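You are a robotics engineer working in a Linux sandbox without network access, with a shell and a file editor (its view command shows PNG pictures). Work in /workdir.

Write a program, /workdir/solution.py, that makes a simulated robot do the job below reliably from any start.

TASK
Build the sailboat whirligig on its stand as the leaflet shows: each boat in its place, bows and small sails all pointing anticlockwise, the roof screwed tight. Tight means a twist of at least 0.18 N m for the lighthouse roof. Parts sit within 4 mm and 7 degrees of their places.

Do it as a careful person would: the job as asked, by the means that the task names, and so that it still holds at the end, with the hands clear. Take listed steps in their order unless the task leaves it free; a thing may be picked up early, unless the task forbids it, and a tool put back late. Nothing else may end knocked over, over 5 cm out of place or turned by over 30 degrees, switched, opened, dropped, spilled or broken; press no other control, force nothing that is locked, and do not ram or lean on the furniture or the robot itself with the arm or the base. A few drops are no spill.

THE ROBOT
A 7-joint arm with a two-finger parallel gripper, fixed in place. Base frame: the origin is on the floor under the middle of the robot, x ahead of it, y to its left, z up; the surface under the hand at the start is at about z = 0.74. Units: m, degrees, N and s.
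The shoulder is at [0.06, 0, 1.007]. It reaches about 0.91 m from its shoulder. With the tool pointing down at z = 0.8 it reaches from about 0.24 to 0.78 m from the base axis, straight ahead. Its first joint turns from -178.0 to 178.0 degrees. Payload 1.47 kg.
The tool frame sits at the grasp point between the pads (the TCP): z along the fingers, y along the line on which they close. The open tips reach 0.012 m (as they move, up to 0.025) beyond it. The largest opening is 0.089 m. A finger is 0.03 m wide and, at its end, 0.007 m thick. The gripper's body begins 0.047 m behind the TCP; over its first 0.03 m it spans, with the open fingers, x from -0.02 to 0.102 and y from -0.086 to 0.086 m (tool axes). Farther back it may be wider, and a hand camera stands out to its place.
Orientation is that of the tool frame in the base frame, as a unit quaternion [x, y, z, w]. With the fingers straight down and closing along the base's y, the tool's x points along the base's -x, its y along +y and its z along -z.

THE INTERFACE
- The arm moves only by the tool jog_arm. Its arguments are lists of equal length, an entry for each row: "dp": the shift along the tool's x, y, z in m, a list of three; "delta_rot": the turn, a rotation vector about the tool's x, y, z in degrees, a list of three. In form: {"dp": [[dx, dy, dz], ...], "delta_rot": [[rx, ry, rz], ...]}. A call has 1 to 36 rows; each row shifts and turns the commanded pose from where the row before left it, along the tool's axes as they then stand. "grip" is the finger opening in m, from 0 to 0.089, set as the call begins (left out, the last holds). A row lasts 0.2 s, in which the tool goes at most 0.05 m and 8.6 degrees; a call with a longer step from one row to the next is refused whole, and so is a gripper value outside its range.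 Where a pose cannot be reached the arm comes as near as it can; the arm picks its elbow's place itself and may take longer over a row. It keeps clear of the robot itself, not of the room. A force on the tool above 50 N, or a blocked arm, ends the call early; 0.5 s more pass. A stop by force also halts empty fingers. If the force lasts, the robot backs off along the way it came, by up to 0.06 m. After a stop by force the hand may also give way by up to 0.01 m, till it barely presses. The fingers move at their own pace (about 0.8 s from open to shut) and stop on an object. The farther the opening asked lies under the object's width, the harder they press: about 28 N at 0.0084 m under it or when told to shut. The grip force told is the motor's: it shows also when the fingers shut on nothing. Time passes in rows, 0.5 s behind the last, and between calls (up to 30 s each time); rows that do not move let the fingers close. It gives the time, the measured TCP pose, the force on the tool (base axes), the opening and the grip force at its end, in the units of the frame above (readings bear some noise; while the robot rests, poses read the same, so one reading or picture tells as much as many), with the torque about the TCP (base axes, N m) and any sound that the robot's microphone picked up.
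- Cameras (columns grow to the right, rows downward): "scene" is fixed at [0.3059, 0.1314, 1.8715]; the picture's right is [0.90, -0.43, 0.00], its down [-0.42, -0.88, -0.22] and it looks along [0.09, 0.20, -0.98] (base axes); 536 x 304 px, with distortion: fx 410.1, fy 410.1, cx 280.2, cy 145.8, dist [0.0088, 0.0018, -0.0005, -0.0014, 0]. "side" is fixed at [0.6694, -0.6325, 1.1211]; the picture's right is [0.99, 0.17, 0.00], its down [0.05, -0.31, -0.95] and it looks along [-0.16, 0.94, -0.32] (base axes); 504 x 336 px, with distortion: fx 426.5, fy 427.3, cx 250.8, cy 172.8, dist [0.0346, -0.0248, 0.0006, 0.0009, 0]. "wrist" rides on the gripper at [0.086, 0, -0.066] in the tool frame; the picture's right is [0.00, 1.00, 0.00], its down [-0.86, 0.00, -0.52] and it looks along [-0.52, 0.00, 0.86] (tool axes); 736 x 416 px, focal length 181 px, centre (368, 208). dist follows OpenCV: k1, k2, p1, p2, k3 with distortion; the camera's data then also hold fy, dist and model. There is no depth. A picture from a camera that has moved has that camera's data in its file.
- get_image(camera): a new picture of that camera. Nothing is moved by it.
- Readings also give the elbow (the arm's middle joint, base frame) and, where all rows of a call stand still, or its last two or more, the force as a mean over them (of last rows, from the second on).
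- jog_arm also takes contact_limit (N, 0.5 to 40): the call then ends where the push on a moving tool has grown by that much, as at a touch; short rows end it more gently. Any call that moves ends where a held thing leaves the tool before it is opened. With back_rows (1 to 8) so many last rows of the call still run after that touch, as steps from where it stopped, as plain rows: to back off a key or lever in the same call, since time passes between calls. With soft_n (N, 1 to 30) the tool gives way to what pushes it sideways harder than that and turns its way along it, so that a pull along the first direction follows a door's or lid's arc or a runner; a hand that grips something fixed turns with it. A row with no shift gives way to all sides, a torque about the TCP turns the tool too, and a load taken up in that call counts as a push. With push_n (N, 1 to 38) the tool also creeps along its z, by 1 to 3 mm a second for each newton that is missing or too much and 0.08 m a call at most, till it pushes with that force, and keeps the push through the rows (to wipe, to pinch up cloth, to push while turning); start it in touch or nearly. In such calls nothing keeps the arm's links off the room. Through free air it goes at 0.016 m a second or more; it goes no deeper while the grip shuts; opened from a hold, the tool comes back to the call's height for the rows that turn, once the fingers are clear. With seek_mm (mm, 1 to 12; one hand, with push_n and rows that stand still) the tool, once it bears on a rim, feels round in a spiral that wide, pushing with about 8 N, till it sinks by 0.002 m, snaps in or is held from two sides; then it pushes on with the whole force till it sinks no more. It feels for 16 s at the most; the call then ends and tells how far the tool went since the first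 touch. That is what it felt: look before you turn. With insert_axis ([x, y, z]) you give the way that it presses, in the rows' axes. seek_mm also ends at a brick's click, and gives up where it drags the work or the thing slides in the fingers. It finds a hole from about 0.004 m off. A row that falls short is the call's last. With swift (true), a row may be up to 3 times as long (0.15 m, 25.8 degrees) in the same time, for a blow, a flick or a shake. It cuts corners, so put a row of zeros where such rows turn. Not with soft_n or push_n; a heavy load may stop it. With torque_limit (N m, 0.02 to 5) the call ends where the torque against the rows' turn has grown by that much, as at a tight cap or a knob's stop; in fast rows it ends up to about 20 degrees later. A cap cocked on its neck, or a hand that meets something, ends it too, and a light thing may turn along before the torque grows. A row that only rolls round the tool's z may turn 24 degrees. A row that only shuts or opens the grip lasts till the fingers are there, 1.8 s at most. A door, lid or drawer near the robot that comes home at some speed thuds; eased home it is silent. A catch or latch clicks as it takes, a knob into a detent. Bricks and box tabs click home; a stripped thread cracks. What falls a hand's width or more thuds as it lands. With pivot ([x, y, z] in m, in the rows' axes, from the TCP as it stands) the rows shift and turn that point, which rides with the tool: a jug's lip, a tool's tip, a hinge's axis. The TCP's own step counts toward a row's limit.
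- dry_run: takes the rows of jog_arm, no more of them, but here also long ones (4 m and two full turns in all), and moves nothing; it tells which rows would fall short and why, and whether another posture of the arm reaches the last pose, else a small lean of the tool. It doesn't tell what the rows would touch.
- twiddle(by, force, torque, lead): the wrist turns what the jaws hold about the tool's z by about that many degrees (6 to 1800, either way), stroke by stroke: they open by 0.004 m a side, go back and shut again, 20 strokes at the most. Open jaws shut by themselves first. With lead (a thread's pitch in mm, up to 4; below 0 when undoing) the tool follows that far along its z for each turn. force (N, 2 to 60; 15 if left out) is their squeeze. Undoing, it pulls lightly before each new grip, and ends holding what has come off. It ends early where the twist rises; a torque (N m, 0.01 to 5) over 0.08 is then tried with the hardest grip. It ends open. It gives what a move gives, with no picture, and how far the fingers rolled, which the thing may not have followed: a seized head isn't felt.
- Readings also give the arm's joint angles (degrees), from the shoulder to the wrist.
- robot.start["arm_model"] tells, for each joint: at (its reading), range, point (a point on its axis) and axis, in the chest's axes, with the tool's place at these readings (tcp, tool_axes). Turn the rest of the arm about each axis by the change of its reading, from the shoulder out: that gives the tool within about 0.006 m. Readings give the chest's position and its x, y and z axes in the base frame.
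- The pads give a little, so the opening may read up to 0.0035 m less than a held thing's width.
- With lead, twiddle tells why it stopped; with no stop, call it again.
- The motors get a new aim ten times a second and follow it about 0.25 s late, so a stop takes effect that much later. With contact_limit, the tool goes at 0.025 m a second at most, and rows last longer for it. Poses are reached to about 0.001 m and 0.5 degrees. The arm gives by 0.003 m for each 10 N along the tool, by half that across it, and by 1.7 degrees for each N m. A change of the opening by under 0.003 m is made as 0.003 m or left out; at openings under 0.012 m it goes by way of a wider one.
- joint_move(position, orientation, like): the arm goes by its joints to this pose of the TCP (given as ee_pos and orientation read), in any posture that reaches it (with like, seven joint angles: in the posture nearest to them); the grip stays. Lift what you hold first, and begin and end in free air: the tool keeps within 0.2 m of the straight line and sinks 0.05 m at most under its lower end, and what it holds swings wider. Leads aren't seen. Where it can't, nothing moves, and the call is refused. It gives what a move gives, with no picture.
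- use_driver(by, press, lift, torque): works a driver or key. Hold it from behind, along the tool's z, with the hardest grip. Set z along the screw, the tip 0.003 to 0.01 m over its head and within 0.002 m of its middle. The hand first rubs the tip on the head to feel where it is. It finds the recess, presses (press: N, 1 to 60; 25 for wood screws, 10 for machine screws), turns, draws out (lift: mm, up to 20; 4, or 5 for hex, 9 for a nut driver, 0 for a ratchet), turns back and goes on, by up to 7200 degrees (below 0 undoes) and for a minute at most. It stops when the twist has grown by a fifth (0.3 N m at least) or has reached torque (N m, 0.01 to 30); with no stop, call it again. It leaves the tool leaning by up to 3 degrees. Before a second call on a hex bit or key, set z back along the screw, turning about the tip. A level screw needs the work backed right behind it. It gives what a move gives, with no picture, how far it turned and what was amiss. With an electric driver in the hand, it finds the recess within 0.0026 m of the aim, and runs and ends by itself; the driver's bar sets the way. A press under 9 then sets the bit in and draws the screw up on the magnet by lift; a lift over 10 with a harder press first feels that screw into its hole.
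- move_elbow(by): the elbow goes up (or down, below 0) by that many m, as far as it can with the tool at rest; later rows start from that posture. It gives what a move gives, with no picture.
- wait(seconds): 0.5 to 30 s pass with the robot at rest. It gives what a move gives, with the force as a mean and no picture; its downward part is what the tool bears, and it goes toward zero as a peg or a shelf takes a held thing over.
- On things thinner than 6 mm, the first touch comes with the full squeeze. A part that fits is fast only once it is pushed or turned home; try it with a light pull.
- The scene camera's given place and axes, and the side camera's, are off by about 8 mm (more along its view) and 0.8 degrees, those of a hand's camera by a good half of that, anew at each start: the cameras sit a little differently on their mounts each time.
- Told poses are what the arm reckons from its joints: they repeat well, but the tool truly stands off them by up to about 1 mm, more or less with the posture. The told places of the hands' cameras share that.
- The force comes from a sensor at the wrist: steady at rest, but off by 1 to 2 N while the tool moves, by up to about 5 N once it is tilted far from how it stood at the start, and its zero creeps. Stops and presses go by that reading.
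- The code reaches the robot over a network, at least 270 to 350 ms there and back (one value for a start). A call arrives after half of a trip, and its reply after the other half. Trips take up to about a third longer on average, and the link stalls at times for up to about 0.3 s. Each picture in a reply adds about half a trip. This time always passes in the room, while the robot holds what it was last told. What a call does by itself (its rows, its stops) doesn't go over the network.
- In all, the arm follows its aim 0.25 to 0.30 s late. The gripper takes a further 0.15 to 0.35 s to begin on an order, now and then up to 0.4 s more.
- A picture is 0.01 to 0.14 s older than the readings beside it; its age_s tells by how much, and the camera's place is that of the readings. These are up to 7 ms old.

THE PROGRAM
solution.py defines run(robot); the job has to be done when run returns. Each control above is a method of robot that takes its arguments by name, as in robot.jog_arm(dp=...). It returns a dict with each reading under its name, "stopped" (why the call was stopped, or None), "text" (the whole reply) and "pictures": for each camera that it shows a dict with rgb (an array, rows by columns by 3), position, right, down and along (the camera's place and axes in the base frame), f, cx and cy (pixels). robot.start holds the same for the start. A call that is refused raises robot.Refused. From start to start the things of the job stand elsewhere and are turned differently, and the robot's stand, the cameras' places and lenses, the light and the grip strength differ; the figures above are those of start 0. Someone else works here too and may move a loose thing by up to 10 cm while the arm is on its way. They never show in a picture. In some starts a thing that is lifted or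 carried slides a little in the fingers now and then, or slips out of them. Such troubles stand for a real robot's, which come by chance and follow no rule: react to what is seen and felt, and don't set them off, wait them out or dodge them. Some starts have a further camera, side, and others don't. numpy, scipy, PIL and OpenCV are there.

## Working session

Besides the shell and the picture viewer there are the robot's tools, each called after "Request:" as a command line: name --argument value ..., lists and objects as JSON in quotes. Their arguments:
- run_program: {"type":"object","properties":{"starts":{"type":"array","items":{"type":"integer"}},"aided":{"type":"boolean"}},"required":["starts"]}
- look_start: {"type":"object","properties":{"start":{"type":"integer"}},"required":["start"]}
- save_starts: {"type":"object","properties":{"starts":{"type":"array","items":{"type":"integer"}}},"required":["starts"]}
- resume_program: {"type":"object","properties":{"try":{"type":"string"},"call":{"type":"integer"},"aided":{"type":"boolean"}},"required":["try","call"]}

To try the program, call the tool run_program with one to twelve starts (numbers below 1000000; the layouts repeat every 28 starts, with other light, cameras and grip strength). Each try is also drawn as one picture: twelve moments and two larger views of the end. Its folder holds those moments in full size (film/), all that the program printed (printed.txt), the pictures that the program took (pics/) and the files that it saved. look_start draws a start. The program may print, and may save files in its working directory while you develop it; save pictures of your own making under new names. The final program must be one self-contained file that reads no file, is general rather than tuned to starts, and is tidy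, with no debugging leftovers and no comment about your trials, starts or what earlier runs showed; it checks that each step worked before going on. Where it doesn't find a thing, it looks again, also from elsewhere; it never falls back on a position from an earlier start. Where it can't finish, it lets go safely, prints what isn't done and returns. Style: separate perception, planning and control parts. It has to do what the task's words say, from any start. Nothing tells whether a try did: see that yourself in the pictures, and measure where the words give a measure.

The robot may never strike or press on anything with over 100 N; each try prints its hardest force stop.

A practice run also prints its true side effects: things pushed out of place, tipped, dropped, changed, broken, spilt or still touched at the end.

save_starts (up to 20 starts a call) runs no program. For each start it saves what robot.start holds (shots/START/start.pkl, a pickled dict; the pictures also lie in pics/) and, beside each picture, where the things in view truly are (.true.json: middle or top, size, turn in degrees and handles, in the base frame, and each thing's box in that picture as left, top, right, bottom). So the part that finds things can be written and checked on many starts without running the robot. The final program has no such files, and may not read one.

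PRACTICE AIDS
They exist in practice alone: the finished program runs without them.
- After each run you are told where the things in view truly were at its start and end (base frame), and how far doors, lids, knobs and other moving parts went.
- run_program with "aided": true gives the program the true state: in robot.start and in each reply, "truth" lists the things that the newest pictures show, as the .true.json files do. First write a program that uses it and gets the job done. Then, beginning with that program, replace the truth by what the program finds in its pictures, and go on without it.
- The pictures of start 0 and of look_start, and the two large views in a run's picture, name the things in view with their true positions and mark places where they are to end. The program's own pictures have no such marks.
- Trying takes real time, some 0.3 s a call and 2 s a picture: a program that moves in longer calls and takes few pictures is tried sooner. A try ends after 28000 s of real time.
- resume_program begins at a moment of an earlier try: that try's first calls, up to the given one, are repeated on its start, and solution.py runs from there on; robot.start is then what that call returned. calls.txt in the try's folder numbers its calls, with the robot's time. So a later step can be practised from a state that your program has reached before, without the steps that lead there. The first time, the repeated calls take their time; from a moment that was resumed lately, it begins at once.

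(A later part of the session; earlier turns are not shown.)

Request:
run_program --starts '[1,2,3,4,5,6]' --aided true

```text
start 1: the program ran to its end; ended at 1507 s after 640 calls; force stops 0; side effects: none; picture: runs/020_start1/film.png
truly, at the start (base frame, m): whirligig stand middle [0.544, -0.059, 0.834], turned 86.0 degrees; brass bearing disc middle [0.504, -0.231, 0.744], turned -25.0 degrees; teal cross arm middle [0.55, 0.095, 0.756], turned -176.0 degrees; white cross arm middle [0.469, 0.224, 0.756], turned 165.0 degrees; red boat hull middle [0.362, -0.232, 0.752], turned -11.0 degrees; wooden sail middle [0.394, 0.341, 0.81], turned -79.0 degrees; blue boat hull middle [0.404, -0.337, 0.752], turned 91.0 degrees; wooden sail middle [0.463, 0.355, 0.81], turned -79.0 degrees; orange boat hull middle [0.38, 0.02, 0.752], turned 10.0 degrees; wooden sail middle [0.531, 0.369, 0.81], turned -79.0 degrees; green boat hull middle [0.621, -0.504, 0.752], turned -151.0 degrees; wooden sail middle [0.6, 0.383, 0.81], turned -79.0 degrees; white tower piece middle [0.713, -0.349, 0.762], turned -132.0 degrees; black tower piece middle [0.586, -0.372, 0.757], turned -81.0 degrees; gallery disc middle [0.624, -0.235, 0.744], turned 140.0 degrees; lantern bead middle [0.405, -0.503, 0.751], turned -43.0 degrees
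truly, at the end (base frame, m): whirligig stand middle [0.544, -0.059, 0.834], turned 86.0 degrees; brass bearing disc middle [0.544, -0.058, 0.784], turned 1.0 degrees; teal cross arm middle [0.544, -0.058, 0.804], turned 128.0 degrees; white cross arm middle [0.544, -0.058, 0.804], turned -142.0 degrees; red boat hull middle [0.628, -0.148, 0.813], turned 38.0 degrees; wooden sail middle [0.634, 0.027, 0.875], turned 127.0 degrees; blue boat hull middle [0.635, 0.025, 0.813], turned 127.0 degrees; wooden sail middle [0.46, 0.029, 0.875], turned -143.0 degrees; orange boat hull middle [0.461, 0.031, 0.813], turned -142.0 degrees; wooden sail middle [0.457, -0.143, 0.875], turned -52.0 degrees; green boat hull middle [0.456, -0.142, 0.813], turned -51.0 degrees; wooden sail middle [0.63, -0.147, 0.875], turned 38.0 degrees; white tower piece middle [0.545, -0.059, 0.828], turned -111.0 degrees; black tower piece middle [0.545, -0.058, 0.868], turned -60.0 degrees; gallery disc middle [0.545, -0.058, 0.89], turned 179.0 degrees; lantern bead middle [0.545, -0.058, 0.906], turned 9.0 degrees
 360 Trouble: the green hull didn't go onto the white arm.
 543 Trouble: the sail didn't go onto the orange hull.

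start 2: the program ran to its end; ended at 1595 s after 610 calls; force stops 0; side effects: wg sail0 is still touched; picture: runs/020_start2/film.png
truly, at the start (base frame, m): whirligig stand middle [0.594, -0.017, 0.834], turned 18.0 degrees; brass bearing disc middle [0.514, -0.618, 0.744], turned 89.0 degrees; teal cross arm middle [0.52, 0.098, 0.756], turned 0.0 degrees; white cross arm middle [0.529, 0.151, 0.756], turned 0.0 degrees; red boat hull middle [0.386, -0.256, 0.752], turned 91.0 degrees; wooden sail middle [0.424, 0.272, 0.81], turned -78.0 degrees; blue boat hull middle [0.409, -0.598, 0.752], turned 49.0 degrees; wooden sail middle [0.493, 0.286, 0.81], turned -78.0 degrees; orange boat hull middle [0.449, -0.46, 0.752], turned -158.0 degrees; wooden sail middle [0.561, 0.301, 0.81], turned -78.0 degrees; green boat hull middle [0.592, -0.326, 0.752], turned 122.0 degrees; wooden sail middle [0.629, 0.316, 0.81], turned -78.0 degrees; white tower piece middle [0.609, -0.483, 0.762], turned -53.0 degrees; black tower piece middle [0.759, -0.304, 0.757], turned 56.0 degrees; gallery disc middle [0.54, -0.165, 0.744], turned -169.0 degrees; lantern bead middle [0.318, -0.359, 0.751], turned 27.0 degrees
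truly, at the end (base frame, m): whirligig stand middle [0.594, -0.017, 0.834], turned 18.0 degrees; brass bearing disc middle [0.593, -0.016, 0.784], turned 148.0 degrees; teal cross arm middle [0.593, -0.017, 0.804], turned 19.0 degrees; white cross arm middle [0.594, -0.017, 0.804], turned -71.0 degrees; red boat hull middle [0.705, 0.033, 0.813], turned 109.0 degrees; wooden sail middle [0.528, 0.042, 0.913], turned -161.0 degrees; blue boat hull middle [0.543, 0.095, 0.813], turned -161.0 degrees; wooden sail middle [0.703, 0.035, 0.875], turned 109.0 degrees; orange boat hull middle [0.482, -0.067, 0.813], turned -71.0 degrees; wooden sail middle [0.646, -0.127, 0.875], turned 20.0 degrees; green boat hull middle [0.644, -0.128, 0.813], turned 20.0 degrees; wooden sail middle [0.483, -0.069, 0.875], turned -71.0 degrees; white tower piece middle [0.594, -0.017, 0.828], turned -8.0 degrees; black tower piece middle [0.594, -0.017, 0.868], turned 30.0 degrees; gallery disc middle [0.593, -0.017, 0.89], turned -150.0 degrees; lantern bead middle [0.594, -0.016, 0.906], turned 90.0 degrees
 211 Trouble: the gallery disc is seen at another place each time.
 336  held True [-1.3  0.1  1.4] [-0.  -0.7 -0. ] free [-0.4  0.1  0.5] [-0.  -0.1 -0. ] 0.81 [-11   8  27 125  -5  48   0]
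 429  held True [ 0.3  0.3 -2.2] [ 0.  -1.2  0. ] free [-0.2  0.  -2.3] [ 0.  -1.2  0. ] 0.82 [ 22  27 -21  86  10  69  70]
 472 Trouble: the blue hull isn't where it was.
 518 Trouble: the blue hull isn't where it was.
 564 Trouble: the blue hull isn't where it was.
 610 Trouble: the blue hull isn't where it was.
 attempt
    raise Trouble("the same step failed several times")
<run_path>.Trouble: the same step failed several times

start 3: the program ran to its end; ended at 1439 s after 577 calls; force stops 0; side effects: none; picture: runs/020_start3/film.png
truly, at the start (base frame, m): whirligig stand middle [0.556, 0.018, 0.834], turned -37.0 degrees; brass bearing disc middle [0.328, -0.031, 0.744], turned 64.0 degrees; teal cross arm middle [0.463, 0.157, 0.756], turned 4.0 degrees; white cross arm middle [0.47, 0.225, 0.756], turned 0.0 degrees; red boat hull middle [0.368, -0.4, 0.752], turned -132.0 degrees; wooden sail middle [0.317, 0.322, 0.81], turned -95.0 degrees; blue boat hull middle [0.471, -0.519, 0.752], turned -162.0 degrees; wooden sail middle [0.387, 0.316, 0.81], turned -95.0 degrees; orange boat hull middle [0.446, -0.297, 0.752], turned 177.0 degrees; wooden sail middle [0.456, 0.311, 0.81], turned -95.0 degrees; green boat hull middle [0.608, -0.136, 0.752], turned -18.0 degrees; wooden sail middle [0.526, 0.305, 0.81], turned -95.0 degrees; white tower piece middle [0.629, -0.28, 0.762], turned -144.0 degrees; black tower piece middle [0.708, -0.523, 0.757], turned 114.0 degrees; gallery disc middle [0.349, -0.224, 0.744], turned -161.0 degrees; lantern bead middle [0.607, -0.422, 0.751], turned -106.0 degrees
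truly, at the end (base frame, m): whirligig stand middle [0.556, 0.018, 0.834], turned -37.0 degrees; brass bearing disc middle [0.556, 0.018, 0.784], turned 69.0 degrees; teal cross arm middle [0.557, 0.018, 0.804], turned -8.0 degrees; white cross arm middle [0.557, 0.018, 0.804], turned 81.0 degrees; red boat hull middle [0.679, 0.012, 0.813], turned 82.0 degrees; wooden sail middle [0.563, 0.141, 0.875], turned 170.0 degrees; blue boat hull middle [0.565, 0.141, 0.813], turned 170.0 degrees; wooden sail middle [0.68, 0.015, 0.875], turned 82.0 degrees; orange boat hull middle [0.435, 0.023, 0.813], turned -98.0 degrees; wooden sail middle [0.435, 0.021, 0.875], turned -98.0 degrees; green boat hull middle [0.549, -0.104, 0.813], turned -9.0 degrees; wooden sail middle [0.552, -0.104, 0.875], turned -9.0 degrees; white tower piece middle [0.556, 0.019, 0.828], turned -108.0 degrees; black tower piece middle [0.557, 0.018, 0.868], turned 166.0 degrees; gallery disc middle [0.557, 0.018, 0.89], turned -109.0 degrees; lantern bead middle [0.556, 0.018, 0.906], turned -54.0 degrees
  58  held True [-2.8 -0.2  1.6] [0.  0.5 0. ] free [ 0.3 -0.1 -0.3] [-0.   0.3 -0. ] 0.81 [ -4   0   1 115   0  65 -10]
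 157 Trouble: the jaws didn't shut well on the black tower piece.
 251  held True [-2.6  0.   1.7] [ 0.   0.4 -0. ] free [-0. -0.  0.] [-0. -0.  0.] 0.84 [ -3   0   0 116   0  65  -9]
 484 Trouble: the sail didn't go onto the green hull.
 487  held True [-1.6  0.1  0. ] [0. 0. 0.] free [-1.4  0.1  0.4] [ 0.  -0.3 -0. ] 0.87 [ 22  -7  22 139   4  48 -44]

start 4: the program ran to its end; ended at 1113 s after 412 calls; force stops 0; side effects: none; picture: runs/020_start4/film.png
truly, at the start (base frame, m): whirligig stand middle [0.366, 0.091, 0.834], turned 45.0 degrees; brass bearing disc middle [0.528, 0.01, 0.744], turned -68.0 degrees; teal cross arm middle [0.47, 0.21, 0.756], turned 0.0 degrees; white cross arm middle [0.623, 0.262, 0.756], turned 3.0 degrees; red boat hull middle [0.454, -0.356, 0.752], turned -94.0 degrees; wooden sail middle [0.419, 0.449, 0.81], turned -113.0 degrees; blue boat hull middle [0.418, -0.508, 0.752], turned -37.0 degrees; wooden sail middle [0.483, 0.421, 0.81], turned -113.0 degrees; orange boat hull middle [0.368, -0.215, 0.752], turned 69.0 degrees; wooden sail middle [0.547, 0.394, 0.81], turned -113.0 degrees; green boat hull middle [0.618, -0.506, 0.752], turned 114.0 degrees; wooden sail middle [0.611, 0.366, 0.81], turned -113.0 degrees; white tower piece middle [0.583, -0.168, 0.762], turned -67.0 degrees; black tower piece middle [0.463, -0.248, 0.757], turned -156.0 degrees; gallery disc middle [0.68, -0.233, 0.744], turned 18.0 degrees; lantern bead middle [0.385, -0.318, 0.751], turned 123.0 degrees
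truly, at the end (base frame, m): whirligig stand middle [0.367, 0.091, 0.834], turned 45.0 degrees; brass bearing disc middle [0.367, 0.091, 0.784], turned -55.0 degrees; teal cross arm middle [0.367, 0.091, 0.804], turned 46.0 degrees; white cross arm middle [0.367, 0.091, 0.804], turned -44.0 degrees; red boat hull middle [0.444, 0.186, 0.813], turned 135.0 degrees; wooden sail middle [0.291, -0.006, 0.875], turned -44.0 degrees; blue boat hull middle [0.271, 0.168, 0.813], turned -135.0 degrees; wooden sail middle [0.465, 0.017, 0.875], turned 46.0 degrees; orange boat hull middle [0.29, -0.005, 0.813], turned -45.0 degrees; wooden sail middle [0.442, 0.188, 0.875], turned 135.0 degrees; green boat hull middle [0.463, 0.015, 0.813], turned 46.0 degrees; wooden sail middle [0.269, 0.166, 0.875], turned -135.0 degrees; white tower piece middle [0.367, 0.091, 0.828], turned -41.0 degrees; black tower piece middle [0.367, 0.091, 0.868], turned -109.0 degrees; gallery disc middle [0.367, 0.091, 0.89], turned 49.0 degrees; lantern bead middle [0.367, 0.091, 0.906], turned -176.0 degrees

start 5: the program ran to its end; ended at 1381 s after 534 calls; force stops 0; side effects: none; picture: runs/020_start5/film.png
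truly, at the start (base frame, m): whirligig stand middle [0.382, 0.386, 0.834], turned 161.0 degrees; brass bearing disc middle [0.748, 0.289, 0.744], turned -34.0 degrees; teal cross arm middle [0.403, 0.66, 0.756], turned 128.0 degrees; white cross arm middle [0.279, 0.521, 0.756], turned -155.0 degrees; red boat hull middle [0.372, 0.209, 0.752], turned 123.0 degrees; wooden sail middle [0.047, 0.484, 0.81], turned -34.0 degrees; blue boat hull middle [0.459, 0.031, 0.752], turned -26.0 degrees; wooden sail middle [0.087, 0.541, 0.81], turned -34.0 degrees; orange boat hull middle [0.6, 0.137, 0.752], turned 111.0 degrees; wooden sail middle [0.126, 0.599, 0.81], turned -34.0 degrees; green boat hull middle [0.655, 0.217, 0.752], turned -26.0 degrees; wooden sail middle [0.166, 0.657, 0.81], turned -34.0 degrees; white tower piece middle [0.539, 0.487, 0.762], turned -81.0 degrees; black tower piece middle [0.628, 0.421, 0.757], turned 119.0 degrees; gallery disc middle [0.602, 0.005, 0.744], turned 55.0 degrees; lantern bead middle [0.444, 0.271, 0.751], turned -166.0 degrees
truly, at the end (base frame, m): whirligig stand middle [0.383, 0.386, 0.834], turned 161.0 degrees; brass bearing disc middle [0.383, 0.386, 0.784], turned -6.0 degrees; teal cross arm middle [0.382, 0.386, 0.804], turned 70.0 degrees; white cross arm middle [0.382, 0.386, 0.804], turned 160.0 degrees; red boat hull middle [0.414, 0.505, 0.813], turned 160.0 degrees; wooden sail middle [0.263, 0.414, 0.875], turned -111.0 degrees; blue boat hull middle [0.263, 0.417, 0.813], turned -110.0 degrees; wooden sail middle [0.412, 0.505, 0.875], turned 160.0 degrees; orange boat hull middle [0.351, 0.267, 0.813], turned -20.0 degrees; wooden sail middle [0.502, 0.357, 0.875], turned 71.0 degrees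; green boat hull middle [0.501, 0.354, 0.813], turned 70.0 degrees; wooden sail middle [0.353, 0.267, 0.875], turned -20.0 degrees; white tower piece middle [0.383, 0.386, 0.828], turned -68.0 degrees; black tower piece middle [0.382, 0.386, 0.868], turned 129.0 degrees; gallery disc middle [0.382, 0.386, 0.89], turned 110.0 degrees; lantern bead middle [0.383, 0.386, 0.906], turned -141.0 degrees
 172 MOVED black tower piece [0.628 0.421 0.757] [0.534 0.43  0.757] 119.0 118.0 0
 176 Trouble: the black tower piece isn't where it was.
 442  held True [ 4.3  0.4 -0.6] [ 0.   1.3 -0. ] free [ 3.3 -0.  -0.8] [ 0.   0.8 -0. ] 0.81 [ 49  -7   8 127   1  60 -12]
 450 Trouble: the sail hasn't gone all the way down.
 478 Trouble: a sail is nowhere to be seen.
 506 Trouble: a sail is nowhere to be seen.
 534 Trouble: a sail is nowhere to be seen.
 attempt
    raise Trouble("the same step failed several times")
<run_path>.Trouble: the same step failed several times

start 6: the program ran to its end; ended at 1377 s after 526 calls; force stops 0; side effects: none; picture: runs/020_start6/film.png
truly, at the start (base frame, m): whirligig stand middle [0.486, 0.012, 0.834], turned -167.0 degrees; brass bearing disc middle [0.328, -0.352, 0.744], turned -137.0 degrees; teal cross arm middle [0.509, 0.132, 0.756], turned 177.0 degrees; white cross arm middle [0.544, 0.228, 0.756], turned -7.0 degrees; red boat hull middle [0.37, -0.162, 0.752], turned 112.0 degrees; wooden sail middle [0.475, 0.335, 0.81], turned -62.0 degrees; blue boat hull middle [0.455, -0.378, 0.752], turned 4.0 degrees; wooden sail middle [0.537, 0.367, 0.81], turned -62.0 degrees; orange boat hull middle [0.592, -0.38, 0.752], turned 40.0 degrees; wooden sail middle [0.599, 0.4, 0.81], turned -62.0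 degrees; green boat hull middle [0.563, -0.552, 0.752], turned 140.0 degrees; wooden sail middle [0.661, 0.433, 0.81], turned -62.0 degrees; white tower piece middle [0.497, -0.13, 0.762], turned 44.0 degrees; black tower piece middle [0.469, -0.442, 0.757], turned -81.0 degrees; gallery disc middle [0.475, -0.258, 0.744], turned -109.0 degrees; lantern bead middle [0.661, -0.29, 0.751], turned -92.0 degrees
truly, at the end (base frame, m): whirligig stand middle [0.486, 0.012, 0.834], turned -167.0 degrees; brass bearing disc middle [0.486, 0.012, 0.784], turned -87.0 degrees; teal cross arm middle [0.486, 0.013, 0.804], turned -153.0 degrees; white cross arm middle [0.486, 0.013, 0.804], turned -62.0 degrees; red boat hull middle [0.591, 0.078, 0.813], turned 117.0 degrees; wooden sail middle [0.46, 0.442, 0.742], turned 51.0 degrees; blue boat hull middle [0.419, 0.115, 0.813], turned -152.0 degrees; wooden sail middle [0.538, 0.367, 0.81], turned -65.0 degrees; orange boat hull middle [0.382, -0.052, 0.813], turned -63.0 degrees; wooden sail middle [0.599, 0.4, 0.81], turned -62.0 degrees; green boat hull middle [0.554, -0.09, 0.813], turned 28.0 degrees; wooden sail middle [0.383, -0.054, 0.875], turned -63.0 degrees; white tower piece middle [0.486, 0.012, 0.828], turned 34.0 degrees; black tower piece middle [0.486, 0.012, 0.868], turned -38.0 degrees; gallery disc middle [0.486, 0.012, 0.89], turned -83.0 degrees; lantern bead middle [0.486, 0.012, 0.906], turned -65.0 degrees
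  81  held True [-0.1 -0.1  3. ] [ 0. -1.  0.] free [ 0. -0. -0.] [ 0. -0.  0.] 0.93 [  6 -18  -2 132   0  65  67]
 244  held True [-0.1 -0.3  2.8] [-0.  -1.2 -0. ] free [-0.1  0.   0.1] [-0.  -0.1 -0. ] 0.90 [  1 -34  -9 163  -6  50  61]
 279  held True [-3.9 -1.6  1.2] [ 0.  -0.4  0. ] free [-1.1 -0.3  1.7] [-0.   0.3 -0. ] 0.55 [ -4 -35 -16 146  -2  61 -45]
 331 STOP jog_arm stopped in row 1: the held thing left the tool; the commanded pose is now the measured one
 331 Trouble: stopped in row 1: the held thing left the tool; the commanded pose is now the measured one.
 396 Trouble: the sail isn't where it was.
 461 Trouble: the sail isn't where it was.
 526 Trouble: the sail isn't where it was.
 attempt
    raise Trouble("the same step failed several times")
<run_path>.Trouble: the same step failed several times
```

```bash
cd /workdir && ls && wc -l src/*.py rec.py lg.py dv.py && cat src/00_head.py src/10_models.py src/15_kinds.py
```

```text
build.py
c9.npy
c9b.npy
cal0.py
cols.py
det.py
dv.py
exp
fuse.py
lay.py
leaf.py
lf.py
lg.py
lib0.py
lib1.py
m1.py
m2.py
m3.py
mont.py
p.out
p1.py
p2.py
pics
pr.sh
q.py
rec.py
roofs.py
runs
shots
show.py
solution.py
src
start0
t1.py
t2.py
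t3.py
tr.py
v
  116 src/00_head.py
  236 src/10_models.py
   75 src/15_kinds.py
  213 src/20_fit.py
  350 src/30_find.py
   61 src/40_kin.py
  250 src/45_plan.py
   99 src/50_arm.py
  286 src/60_job.py
   83 rec.py
   22 lg.py
   26 dv.py
 1817 total
"""Builds the sailboat whirligig.

The file has five parts: geometry, models of the kit and of the hand, perception,
planning, control, and at the end the job itself. Lengths are in metres, angles in
degrees, and poses are 4 x 4 matrices in the robot's base frame unless noted.
"""
from dataclasses import dataclass
from functools import cached_property, lru_cache
from itertools import islice, product

import cv2
import numpy as np
from scipy.optimize import linear_sum_assignment
from scipy.spatial import ConvexHull
from scipy.spatial.distance import cdist
from scipy.spatial.transform import Rotation

MM = 0.001
TABLE_Z = 0.74
SHOULDER = np.array([0.06, 0.0, 1.007])
UP = np.array([0.0, 0.0, 1.0])


class Trouble(Exception):
    """A step did not work; the message says what was seen or felt."""


# ======================================================================================
# Geometry
# ======================================================================================

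def make_pose(rotation, position):
    pose = np.eye(4)
    pose[:3, :3], pose[:3, 3] = rotation, position
    return pose


def shift(x=0.0, y=0.0, z=0.0):
    return make_pose(np.eye(3), (x, y, z))


def turn(axis, degrees):
    i, j = {"x": (1, 2), "y": (2, 0), "z": (0, 1)}[axis]
    cos, sin = np.cos(np.radians(degrees)), np.sin(np.radians(degrees))
    pose = np.eye(4)
    pose[i, i], pose[i, j], pose[j, i], pose[j, j] = cos, -sin, sin, cos
    return pose


def twist(vector):
    """The pose for a rotation vector (radians) followed by a shift."""
    return make_pose(Rotation.from_rotvec(vector[:3]).as_matrix(), vector[3:])


def inverse(pose):
    return make_pose(pose[:3, :3].T, -pose[:3, :3].T @ pose[:3, 3])


def about(point, motion):
    """A motion carried out about a point instead of the origin."""
    return shift(*point) @ motion @ shift(*-np.asarray(point))


def apply(pose, points):
    return np.asarray(points) @ pose[:3, :3].T + pose[:3, 3]


def unit(vectors):
    return vectors / np.maximum(np.linalg.norm(vectors, axis=-1, keepdims=True), 1e-12)


def wrap(degrees):
    return (degrees + 180.0) % 360.0 - 180.0


def heading(pose):
    return np.degrees(np.arctan2(pose[1, 0], pose[0, 0]))


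def tilt_of(pose):
    return np.degrees(np.arccos(np.clip(pose[2, 2], -1.0, 1.0)))


def rotation_between(first, second):
    """The rotation vector (degrees, axes of first) that leads from first to second."""
    return Rotation.from_matrix(first[:3, :3].T @ second[:3, :3]).as_rotvec(degrees=True)


def has_moved(before, after, distance=6 * MM, angle=5):
    return (np.linalg.norm(before[:3, 3] - after[:3, 3]) > distance
            or np.linalg.norm(rotation_between(before, after)) > angle)


def gap(first, second):
    """Distance between the origins of two poses, seen from above."""
    return np.linalg.norm(first[:2, 3] - second[:2, 3])


def bearing(point):
    return np.degrees(np.arctan2(point[1] - SHOULDER[1], point[0] - SHOULDER[0]))


def radius(point):
    return np.hypot(point[0] - SHOULDER[0], point[1] - SHOULDER[1])


def polar(direction, distance, z):
    """A pose at a bearing and distance from the shoulder, its x axis pointing outward."""
    return shift(*SHOULDER[:2], z) @ turn("z", direction) @ shift(distance)


def upright(x, y, z, yaw=0.0):
    return shift(x, y, z) @ turn("z", yaw)


FINGERS_DOWN = turn("x", 180)


# ======================================================================================
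# Models of the kit and of the hand (dimensions in millimetres)
# ======================================================================================

class Shape:
    """A rigid thing: the edges a camera sees, convex solids, and points on its surface."""

    def __init__(self):
        self.points = np.zeros((0, 3))
        self.tangents = np.zeros((0, 3))
        self.weights = np.zeros(0)
        self.cones = []
        self.solids = []
        self.corners = []

    def _add(self, points, tangents, weight):
        self.points = np.vstack([self.points, points * MM])
        self.tangents = np.vstack([self.tangents, tangents])
        self.weights = np.append(self.weights, np.full(len(points), weight))

    def line(self, corners, weight=1.0, spacing=3.0):
        corners = np.array(corners, float)
        for start, end in zip(corners, corners[1:]):
            count = max(1, round(np.linalg.norm(end - start) / spacing))
            along = (np.arange(count)[:, None] + 1.0) / (count + 1)
            self._add(start + along * (end - start), np.tile(unit(end - start), (count, 1)), weight)
        return self

    def loop(self, outline, z, weight=1.0, spacing=3.0):
        return self.line([(x, y, z) for x, y in outline + outline[:1]], weight, spacing)

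    def ring(self, r, z, x=0.0, weight=1.0):
        angle = np.linspace(0, 2 * np.pi, int(np.clip(2 * r, 16, 80)), endpoint=False)
        cos, sin, zero = np.cos(angle), np.sin(angle), 0 * angle
        self._add(np.c_[x + r * cos, r * sin, z + zero], np.c_[-sin, cos, zero], weight)
        return self

    def solid(self, corners):
        corners = np.array(corners, float) * MM
        planes = np.unique(ConvexHull(corners).equations.round(7), axis=0)
        self.solids.append(planes)
        self.corners.append(corners)
        return self

    def prism(self, outline, bottom, top):
        return self.solid([(x, y, z) for x, y in outline for z in (bottom, top)])

    def cone(self, r0, z0, r1, z1, x=0.0, weight=1.0):
        """A truncated cone; its outline in a picture depends on where the camera is."""
        self.cones.append((np.array([x, 0, z0]) * MM, np.array([r0, r1, z1 - z0]) * MM, weight))
        angle = np.linspace(0, 2 * np.pi, 24 if r0 > 6 else 8, endpoint=False)
        return self.solid([(x + r * np.cos(a), r * np.sin(a), z)
                           for r, z in ((r0, z0), (r1, z1)) for a in angle])

    def join(self, other, pose):
        """Adds another shape, which stands upright at a pose."""
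        self._add(apply(pose, other.points) / MM, other.tangents @ pose[:3, :3].T, other.weights)
        self.cones += [(apply(pose, foot), sizes, weight) for foot, sizes, weight in other.cones]
        self.solids += [planes @ inverse(pose) for planes in other.solids]
        self.corners += [apply(pose, corners) for corners in other.corners]

    @cached_property
    def boxes(self):
        """The low and the high corner of a box round each solid."""
        return np.array([(corners.min(0), corners.max(0)) for corners in self.corners])

    @cached_property
    def middle(self):
        return (self.boxes[:, 0].min(0) + self.boxes[:, 1].max(0)) / 2

    @cached_property
    def extent(self):
        return np.linalg.norm(np.vstack(self.corners) - self.middle, axis=1).max()

    @cached_property
    def skin(self):
        """Points on the surface, some millimetres apart."""
        points, spacing = list(self.corners), max(5 * MM, self.extent / 20)
        for planes, (low, high) in zip(self.solids, self.boxes):
            counts = np.ceil((high - low) / spacing).astype(int) + 1
            grid = np.stack(np.meshgrid(*map(np.linspace, low, high, counts)), -1).reshape(-1, 3)
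            depth = (grid @ planes[:, :3].T + planes[:, 3]).max(1)
            points.append(grid[(depth < 0.3 * MM) & (depth > -0.8 * spacing)])
        return np.vstack(points)

    def distance(self, pose, points, far=0.04):
        """About how far the nearest of the points lies from the shape at a pose; far at most."""
        local = apply(inverse(pose), points)
        local = local[np.linalg.norm(local - self.middle, axis=1) < self.extent + far]
        return min((local @ planes[:, :3].T + planes[:, 3]).max(1).min(initial=far) for planes in self.solids)

    def edges_from(self, eye):
        """Edge points, their directions and weights, for a camera at eye (own frame)."""
        found = [(self.points, self.tangents, self.weights)]
        for foot, (r0, r1, height), weight in self.cones:
            x, y, z = eye - foot
            cosine = (r0 + (r1 - r0) * z / height) / max(np.hypot(x, y), 1e-6)
            if abs(cosine) > 0.97:
                continue
            count = int(np.clip(height / (3 * MM), 2, 24))
            along = (np.arange(count)[:, None] + 0.5) / count
            for side in (-1, 1):
                angle = np.arctan2(y, x) + side * np.arccos(cosine)
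                out = np.array([np.cos(angle), np.sin(angle), 0.0])
                low, high = foot + r0 * out, foot + r1 * out + height * UP
                found.append((low + along * (high - low), np.tile(unit(high - low), (count, 1)),
                              np.full(count, weight)))
        return [np.concatenate(column) for column in zip(*found)]

    def hides(self, points, eye, margin):
        """Which points (own frame) lie behind this shape, grown by margin, seen from eye."""
        hidden = np.zeros(len(points), bool)
        if np.all(np.linalg.norm(np.cross(unit(points - eye), self.middle - eye), axis=1)
                  > self.extent + margin):
            return hidden
        for planes in self.solids:
            outside = points @ planes[:, :3].T + planes[:, 3] - margin
            rate = (eye - points) @ planes[:, :3].T
            crossing = -outside / np.where(np.abs(rate) < 1e-12, 1e-12, rate)
            enter = np.where(rate < 0, crossing, 0.0).max(1)
            leave = np.where(rate >= 0, crossing, 1.0).min(1)
            hidden |= np.maximum(enter, 0.0) < np.minimum(leave, 1.0)
        return hidden


def rectangle(x0, x1, half_width):
    return [(x0, -half_width), (x1, -half_width), (x1, half_width), (x0, half_width)]


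def circle(r):
    return [(r * np.cos(a), r * np.sin(a)) for a in np.linspace(0, 2 * np.pi, 32, endpoint=False)]


HULL_OUTLINE = [(-45, -12.5), (-21, -18), (15, -18), (44, -12), (67.5, 0),
                (44, 12), (15, 18), (-21, 18), (-45, 12.5)]
SAIL_PANELS = [([(-11.7, 0), (11.7, 0), (11.7, 14), (-11.7, 14)], 2.5),    # tab
               ([(-16, 14), (16, 14), (16, 22), (-16, 22)], 2.5),          # shoulder
               ([(-3.5, 22), (3.5, 22), (3.5, 128), (-3.5, 128)], 2.5),    # mast
               ([(-60, 24), (-3.5, 22), (-3.5, 114.5)], 2.0),              # mainsail
               ([(3.5, 22), (36, 24), (3.5, 92.5)], 2.0),                  # small sail
               ([(-3.5, 116), (-3.5, 127), (-22.5, 121.5)], 1.5)]          # flag
SLOT_PLACES = (-105, -35, 35, 105)


def drilled_cone(foot, top, height):
    shape = Shape().cone(foot, 0, top, height).ring(top, height).ring(4.5, height, weight=2)
    return shape.ring(foot, 0, weight=0.3)


def roof_shape():
    shape = Shape().cone(20, 0, 20, 10).cone(20, 10, 3, 28).cone(5, 32, 2.5, 39)
    return shape.ring(20, 10).ring(20, 0, weight=0.3).ring(2.5, 39).ring(5, 32, weight=0.5)


def stand_shape():
    shape = Shape().cone(65, 0, 65, 12, weight=0.3).cone(20, 12, 20, 40, weight=0.3)
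    shape.cone(4, 40, 4, 186).ring(3, 188, weight=2)
    return shape.ring(65, 12, weight=0.5).ring(20, 40)


def arm_shape(notch_on_top):
    shape = Shape()
    for end in (-1, 1):
        shape.prism(rectangle(14.5 * end, 140 * end, 14), 0, 18)
        shape.line([(14.5 * end, -14, 18), (140 * end, -14, 18), (140 * end, 14, 18),
                    (14.5 * end, 14, 18)], spacing=4)
        shape.cone(4, 18, 4, 33, x=122 * end).ring(4, 33, x=122 * end)
        if notch_on_top:
            shape.line([(14.5 * end, -14, 18), (14.5 * end, 14, 18)], weight=0.5)
        shape.line([(-14.5, 14 * end, 9 if notch_on_top else 18),
                    (14.5, 14 * end, 9 if notch_on_top else 18)])
    bottom, top = (0, 9) if notch_on_top else (9, 18)
    return shape.prism(rectangle(-14.5, 14.5, 14), bottom, top).ring(4.5, top, weight=2)


def hull_shape():
    shape = Shape().prism(HULL_OUTLINE, 0, 24).loop(HULL_OUTLINE, 24, weight=0.6)
    return shape.ring(5, 24, weight=2).loop(rectangle(13.8, 38.2, 3.2), 24, weight=2, spacing=2)


def sail_shape():
    shape = Shape()
    for outline, half_thickness in SAIL_PANELS:
        shape.solid([(x, y, z) for x, z in outline for y in (-half_thickness, half_thickness)])
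        for y in (-half_thickness, half_thickness):
            shape.line([(x, y, z) for x, z in outline + outline[:1]], spacing=4)
        for x, z in outline:
            shape.line([(x, -half_thickness, z), (x, half_thickness, z)], spacing=1.2)
    return shape


def rack_shape():
    shape = Shape().prism(rectangle(-130, 130, 30), 0, 20).loop(rectangle(-130, 130, 30), 20, spacing=5)
    for x in SLOT_PLACES:
        shape.loop(rectangle(x - 3.1, x + 3.1, 12.2), 20, weight=0.5)
    return shape


def leaflet_shape():
    face = [(0, -210, 2), (0, 210, 2), (150, 210, 265), (150, -210, 265)]
    shape = Shape().solid(face + [(x, y, 0) for x in (0, 190) for y in (-210, 210)])
    return shape.line(face + face[:1], spacing=10)


def fingertip(opening):
    """How far the tips reach beyond the TCP: the fingers ride on a linkage."""
    return -0.0299 + np.sqrt(0.055 ** 2 - (opening / 2 - 0.009) ** 2)


def hand_boxes(opening):
    """The hand as boxes (low and high corner, tool frame); the first two are the tips."""
    half, tip = opening / 2 / MM, fingertip(opening) / MM
    boxes = []
    for x, thick, z0, z1 in ((15, 7, tip - 17, tip), (16, 11, tip - 38, tip - 17),
                             (16, 19, tip - 52, tip - 38), (16, 36, tip - 70, tip - 52)):
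        boxes += [((-x, half, z0), (x, half + thick, z1)), ((-x, -half - thick, z0), (x, -half, z1))]
    knuckle = min(half + 56, 87)
    boxes += [((-12, -knuckle, -100), (12, knuckle, tip - 62)),
              ((-28, -54, -75), (28, 54, -47)),
              ((-39, -54, -175), (39, 54, -75)),
              ((-63, -22, -120), (-30, 22, -78)),
              ((70, -18, -100), (108, 18, -58)),
              ((30, -8, -130), (80, 8, -85)),
              ((-50, -50, -290), (50, 50, -175))]
    return np.array(boxes) * MM


@lru_cache(maxsize=None)
def hand_shape(opening_mm):
    """The fingers and the palm, which hide things from the hand camera."""
    shape = Shape()
    for low, high in hand_boxes(opening_mm * MM)[:10]:
        shape.solid(list(product(*zip(low / MM, high / MM))))
    return shape


@dataclass(frozen=True, eq=False)
class Grip:
    """A way to pinch a part: the jaws close along the frame's y, the tips reach down to its origin."""
    frame: np.ndarray
    width: float
    cost: float = 0.0


@dataclass(frozen=True, eq=False)
class Kind:
    """A sort of thing.

    symmetry is the turn about its z axis that leaves it alike (0: any turn), and slant is
    how far the hand may lean when it fits the part.
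    """
    name: str
    shape: Shape
    colour: str
    symmetry: int = 360
    grips: tuple = ()
    slant: float = 0.0


def across(width, height, x=0.0, cost=0.0):
    return Grip(shift(x * MM, 0, height * MM), width * MM, cost)


def round_part(name, shape, colour, width, height, slant=10):
    return Kind(name, shape, colour, 0, (across(width, height),), slant)


STAND = Kind("stand", stand_shape(), "black", 0)
RACK = Kind("rack", rack_shape(), "wood", 180)
LEAFLET = Kind("leaflet", leaflet_shape(), "print")
BRASS_DISC = round_part("brass disc", drilled_cone(28, 28, 8), "brass", 56, 3)
TEAL_ARM = Kind("teal arm", arm_shape(True), "teal", 180, (across(28, 2),), 10)
WHITE_ARM = Kind("white arm", arm_shape(False), "white", 180, (across(28, 2),), 10)
WHITE_TOWER = round_part("white tower piece", drilled_cone(26, 22, 45), "white", 46.5, 28)
BLACK_TOWER = round_part("black tower piece", drilled_cone(22, 17, 35), "black", 39, 18)
GALLERY = round_part("gallery disc", drilled_cone(27, 27, 9), "sea green", 54, 2)
LANTERN = round_part("lantern bead", drilled_cone(15, 15, 22), "yellow", 30, 5)
ROOF = round_part("roof", roof_shape(), "red", 40, 2, slant=0)
HULLS = [Kind(colour + " hull", hull_shape(), colour, 360, (across(36, 8),), 35)
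         for colour in ("red", "blue", "orange", "green")]
SAIL = Kind("sail", sail_shape(), "canvas", 360,
            (across(5, 76), across(5, 88, cost=1), Grip(shift(-9.5 * MM, 0, 113 * MM) @ turn("z", 90), 26 * MM, 6)), 45)



@dataclass(frozen=True, eq=False)
class Joint:
    """Where a part sits on the thing that bears it, and how far it slides down to get there."""
    kind: Kind
    base: Kind
    offset: np.ndarray
    depth: float


def on_rod(kind, height, yaw=0):
    return Joint(kind, STAND, upright(0, 0, height * MM, yaw), (188 - height) * MM)


def on_peg(kind, arm, end):
    return Joint(kind, arm, turn("z", end) @ shift(122 * MM, 0, 13 * MM) @ turn("z", 90), 15 * MM)


RACK_JOINTS = [Joint(SAIL, RACK, shift(x * MM, 0, 6 * MM) @ turn("z", 90), 14 * MM) for x in SLOT_PLACES]
ROD_JOINTS = [on_rod(BRASS_DISC, 40), on_rod(TEAL_ARM, 48), on_rod(WHITE_ARM, 48, 90), on_rod(WHITE_TOWER, 66),
              on_rod(BLACK_TOWER, 111), on_rod(GALLERY, 146), on_rod(LANTERN, 155)]
ROOF_JOINT = on_rod(ROOF, 182)
HULL_JOINTS = [on_peg(HULLS[0], TEAL_ARM, 0), on_peg(HULLS[1], WHITE_ARM, 0),
               on_peg(HULLS[2], TEAL_ARM, 180), on_peg(HULLS[3], WHITE_ARM, 180)]
SAIL_JOINTS = [Joint(SAIL, hull, shift(26 * MM, 0, 10 * MM), 14 * MM) for hull in HULLS]
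```

```bash
cd /workdir && cat src/20_fit.py
```

```text
# ======================================================================================
# Perception
# ======================================================================================

CAMERA_MOUNT = shift(0.0865, 0, -0.067) @ turn("y", -31.16) @ turn("z", 90)

# How far a fit may turn a body (degrees) and shift it (mm) about and along x, y and z.
ON_TABLE = (0, 0, 5, 8, 8, 0)
ON_SEAT = (0, 0, 2, 1.5, 1.5, 0)
IN_HAND = (0, 5, 0, 4, 0.5, 4)

# Hue range (degrees), then the saturations and brightnesses (table = 1) at which a match
# is nil and full.
COLOURS = {
    "table": (None, (0.16, 0.08), (0.4, 0.6)),
    "white": (None, (0.33, 0.25), (1.1, 2.1)),
    "canvas": (None, (0.45, 0.35), (1.1, 1.8)),
    "black": (None, (9, 8), (0.95, 0.35)),
    "red": ((-12, 16), (0.25, 0.35), (0.4, 0.6)),
    "orange": ((20, 45), (0.24, 0.32), (0.8, 1.1)),
    "wood": ((18, 45), (0.11, 0.19), (0.8, 1.1)),
    "brass": ((24, 56), (0.1, 0.18), (0.6, 0.8)),
    "yellow": ((35, 62), (0.12, 0.2), (0.7, 1.0)),
    "green": ((95, 128), (0.09, 0.17), (0.5, 0.7)),
    "sea green": ((127, 160), (0.07, 0.15), (0.5, 0.7)),
    "teal": ((163, 198), (0.14, 0.22), (0.5, 0.7)),
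    "blue": ((205, 236), (0.2, 0.3), (0.5, 0.7)),
}


@dataclass(eq=False)
class Body:
    """A thing, its pose (in the tool frame while it is held) and the joint at which it sits, if any."""
    kind: Kind
    pose: np.ndarray
    held: bool = False
    joint: Joint = None

    @property
    def shape(self):
        return self.kind.shape

    @property
    def middle(self):
        return apply(self.pose, self.shape.middle)

    def pose_in(self, view):
        return view.tool @ self.pose if self.held else self.pose


class HandCamera:
    """How the camera truly sits, relative to its told pose, and how it shows the table's grey."""

    def __init__(self):
        self.error = np.zeros(6)
        self.correction = np.eye(4)
        self.grey = np.full(3, 110, np.float32)


def ramp(values, nil, full):
    return np.clip((values - nil) / (full - nil), 0, 1)


class View:
    """One picture of the hand camera."""

    def __init__(self, picture, camera, opening):
        axes = np.column_stack([picture["right"], picture["down"], picture["along"]])
        self.told = make_pose(Rotation.from_matrix(axes).as_matrix(), picture["position"])
        self.tool = self.told @ inverse(CAMERA_MOUNT)
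        self.camera, self.hand = camera, hand_shape(round(opening / MM))
        self.focal = picture["f"]
        self.centre = np.array([picture["cx"], picture["cy"]]) - 0.5
        self.image = cv2.GaussianBlur(np.asarray(picture["rgb"], np.float32), (0, 0), 0.6)
        self.size = np.array(self.image.shape[1::-1])

    @property
    def pose(self):
        return self.told @ self.camera.correction

    def project(self, points):
        local = apply(inverse(self.pose), points)
        return self.centre + self.focal * local[..., :2] / np.maximum(local[..., 2:], 1e-3)

    def sample(self, pixels, image):
        return cv2.remap(image, np.asarray(pixels, np.float32), None, cv2.INTER_LINEAR)

    @cached_property
    def tints(self):
        return cv2.split(cv2.cvtColor(self.image / self.camera.grey, cv2.COLOR_RGB2HSV))

    def likeness(self, colour):
        """For each pixel, how well it matches one of the COLOURS (or print), from 0 to 1."""
        if colour == "print":
            shade = np.log(self.image.mean(2) + 8)
            return ramp(cv2.GaussianBlur(abs(shade - cv2.GaussianBlur(shade, (0, 0), 2)), (0, 0), 2), 0.02, 0.04)
        hues, saturations, brightnesses = COLOURS[colour]
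        hue, saturation, brightness = self.tints
        match = ramp(saturation, *saturations) * ramp(brightness, *brightnesses)
        if hues:
            match *= ramp(abs(wrap(hue - sum(hues) / 2)) - (hues[1] - hues[0]) / 2, 4, -4)
        return match

    def silhouette(self, shape, pose, grow=0):
        """The pixels that a shape covers, grown (or shrunk) by some pixels."""
        mask = np.zeros(self.image.shape[:2], np.uint8)
        for corners in shape.corners:
            if apply(inverse(self.pose) @ pose, corners)[:, 2].max() > 0.02:
                pixels = np.clip(self.project(apply(pose, corners)), -5e4, 5e4)
                cv2.fillConvexPoly(mask, cv2.convexHull((8 * pixels).round().astype(np.int32)), 1, shift=3)
        kernel = np.ones((2 * abs(grow) + 1,) * 2, np.uint8)
        return (cv2.dilate if grow > 0 else cv2.erode)(mask, kernel) > 0

    @cached_property
    def hand_pixels(self):
        return self.silhouette(self.hand, self.tool, 5)

    @cached_property
    def steepness(self):
        """For each pixel, the cosine between its ray and the plumb line."""
        pixels = np.dstack(np.meshgrid(*map(np.arange, self.size)))
        rays = unit(np.dstack([pixels - self.centre, np.full(pixels.shape[:2], self.focal)]))
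        return np.maximum(-rays @ self.told[2, :3], 0).astype(np.float32)

    def free_of(self, others):
        """The pixels that show neither the hand nor any of the others."""
        covered = self.hand_pixels.copy()
        for body in others:
            covered |= self.silhouette(body.shape, body.pose_in(self), 1)
        return ~covered

    def sees(self, points, others=()):
        """Which points are in the picture and hidden neither by the hand nor by others."""
        pixels, eye = self.project(points), self.pose[:3, 3]
        seen = ((pixels > 4) & (pixels < self.size - 5)).all(-1)
        for shape, pose in [(self.hand, self.tool)] + [(b.shape, b.pose_in(self)) for b in others]:
            back = inverse(pose)
            seen[seen] = ~shape.hides(apply(back, points[seen]), apply(back, eye), 1.2 * MM)
        return seen

    def edges_of(self, body, others=()):
        """The visible edge points of a body: places, pixels, pixel normals and weights."""
        pose = body.pose_in(self)
        eye = apply(inverse(pose), self.pose[:3, 3])
        points, tangents, weights = body.shape.edges_from(eye)
        seen = ~body.shape.hides(points, eye, -0.25 * MM)
        points, tangents = apply(pose, points), tangents @ pose[:3, :3].T
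        seen[seen] = self.sees(points[seen], [b for b in others if b is not body])
        points, pixels = points[seen], self.project(points[seen])
        along = unit(self.project(points + 0.5 * MM * tangents[seen]) - pixels)
        return points, pixels, along[:, ::-1] * (1, -1), weights[seen]

    def find_edges(self, pixels, normals, reach):
        """For each pixel, the offset along its normal to the likeliest edge, and how distinct that is."""
        steps = np.arange(-reach - 2.0, reach + 2.01, 0.5)
        profile = self.sample(pixels[:, None] + steps[:, None] * normals[:, None], self.image)
        slope = np.linalg.norm(profile[:, 2:] - profile[:, :-2], axis=2)
        before, middle, after = slope[:, :-2], slope[:, 1:-1], slope[:, 2:]
        merit = np.sqrt(middle) * np.exp(-0.5 * (steps[2:-2] / (0.6 * reach)) ** 2)
        merit *= (middle >= before) & (middle > after)
        pick = np.arange(len(pixels)), merit.argmax(1)
        bend = np.minimum(before[pick] - 2 * middle[pick] + after[pick], -1e-6)
        offset = steps[2:-2][pick[1]] + np.clip(0.25 * (before[pick] - after[pick]) / bend, -0.5, 0.5)
        return offset, np.clip((middle[pick] - 2.0) / 10.0, 0.0, 1.0) * (merit[pick] > 0)


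def fit(bodies, views, others=(), play=ON_TABLE, reaches=(4, 3, 2, 1.5, 1.5), calibrate=False):
    """Moves the bodies (and the camera's mount) until their edges lie on those in the views."""
    camera, everything = views[0].camera, list(bodies) + [b for b in others if b not in bodies]
    play = np.tile(np.r_[np.radians(play[:3]), np.array(play[3:]) * MM], len(bodies))
    play = np.r_[play, np.r_[np.radians([0.8] * 3), [6 * MM] * 3] * calibrate]
    free, moved = play > 0, np.r_[np.zeros(6 * len(bodies)), camera.error]
    for reach in reaches:
        rows, offsets, weights = [np.zeros((0, len(play)))], [np.zeros(0)], [np.zeros(0)]
        for view, (index, body) in product(views, enumerate(bodies)):
            points, pixels, normals, weight = view.edges_of(body, everything)
            if len(points) < 5:
                continue
            offset, distinct = view.find_edges(pixels, normals, reach)
            local = apply(inverse(view.pose), points)
            pull = np.c_[normals, -(normals * local[:, :2]).sum(1) / local[:, 2]] * view.focal / local[:, 2:]
            frame = (view.tool if body.held else np.eye(4)) @ shift(*body.middle)
            own_pull = pull @ view.pose[:3, :3].T @ frame[:3, :3]
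            row = np.zeros((len(points), len(play)))
            row[:, 6 * index:6 * index + 6] = np.c_[np.cross(apply(inverse(frame), points), own_pull), own_pull]
            row[:, -6:] = -np.c_[np.cross(local, pull), pull]
            rows.append(row)
            offsets.append(offset)
            weights.append(weight * distinct)
        rows, offsets, weights = np.vstack(rows)[:, free], np.concatenate(offsets), np.concatenate(weights)
        step, stiffness = np.zeros(len(play)), 1 / play[free] ** 2
        for scale in (0.6, 0.4, 0.3, 0.3):
            trust = weights / (1 + ((offsets - rows @ step[free]) / (scale * reach)) ** 2) ** 2
            step[free] = np.linalg.solve(rows.T * trust @ rows + np.diag(stiffness),
                                         rows.T @ (trust * offsets) - stiffness * moved[free])
        moved += step
        camera.error, camera.correction = moved[-6:].copy(), twist(moved[-6:])
        for index, body in enumerate(bodies):
            body.pose = about(body.middle, twist(step[6 * index:6 * index + 6])) @ body.pose


def support(body, views, others=()):
    """The share of a body's visible edges that the views bear out (0 if too few are visible)."""
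    agreed = total = 0.0
    for view in views:
        points, pixels, normals, weight = view.edges_of(body, others)
        if len(points) >= 5:
            offset, distinct = view.find_edges(pixels, normals, 1.5)
            agreed += (weight * distinct * np.exp(-0.5 * (offset / 0.8) ** 2)).sum()
            total += weight.sum()
    return agreed / max(total, 15.0)
```

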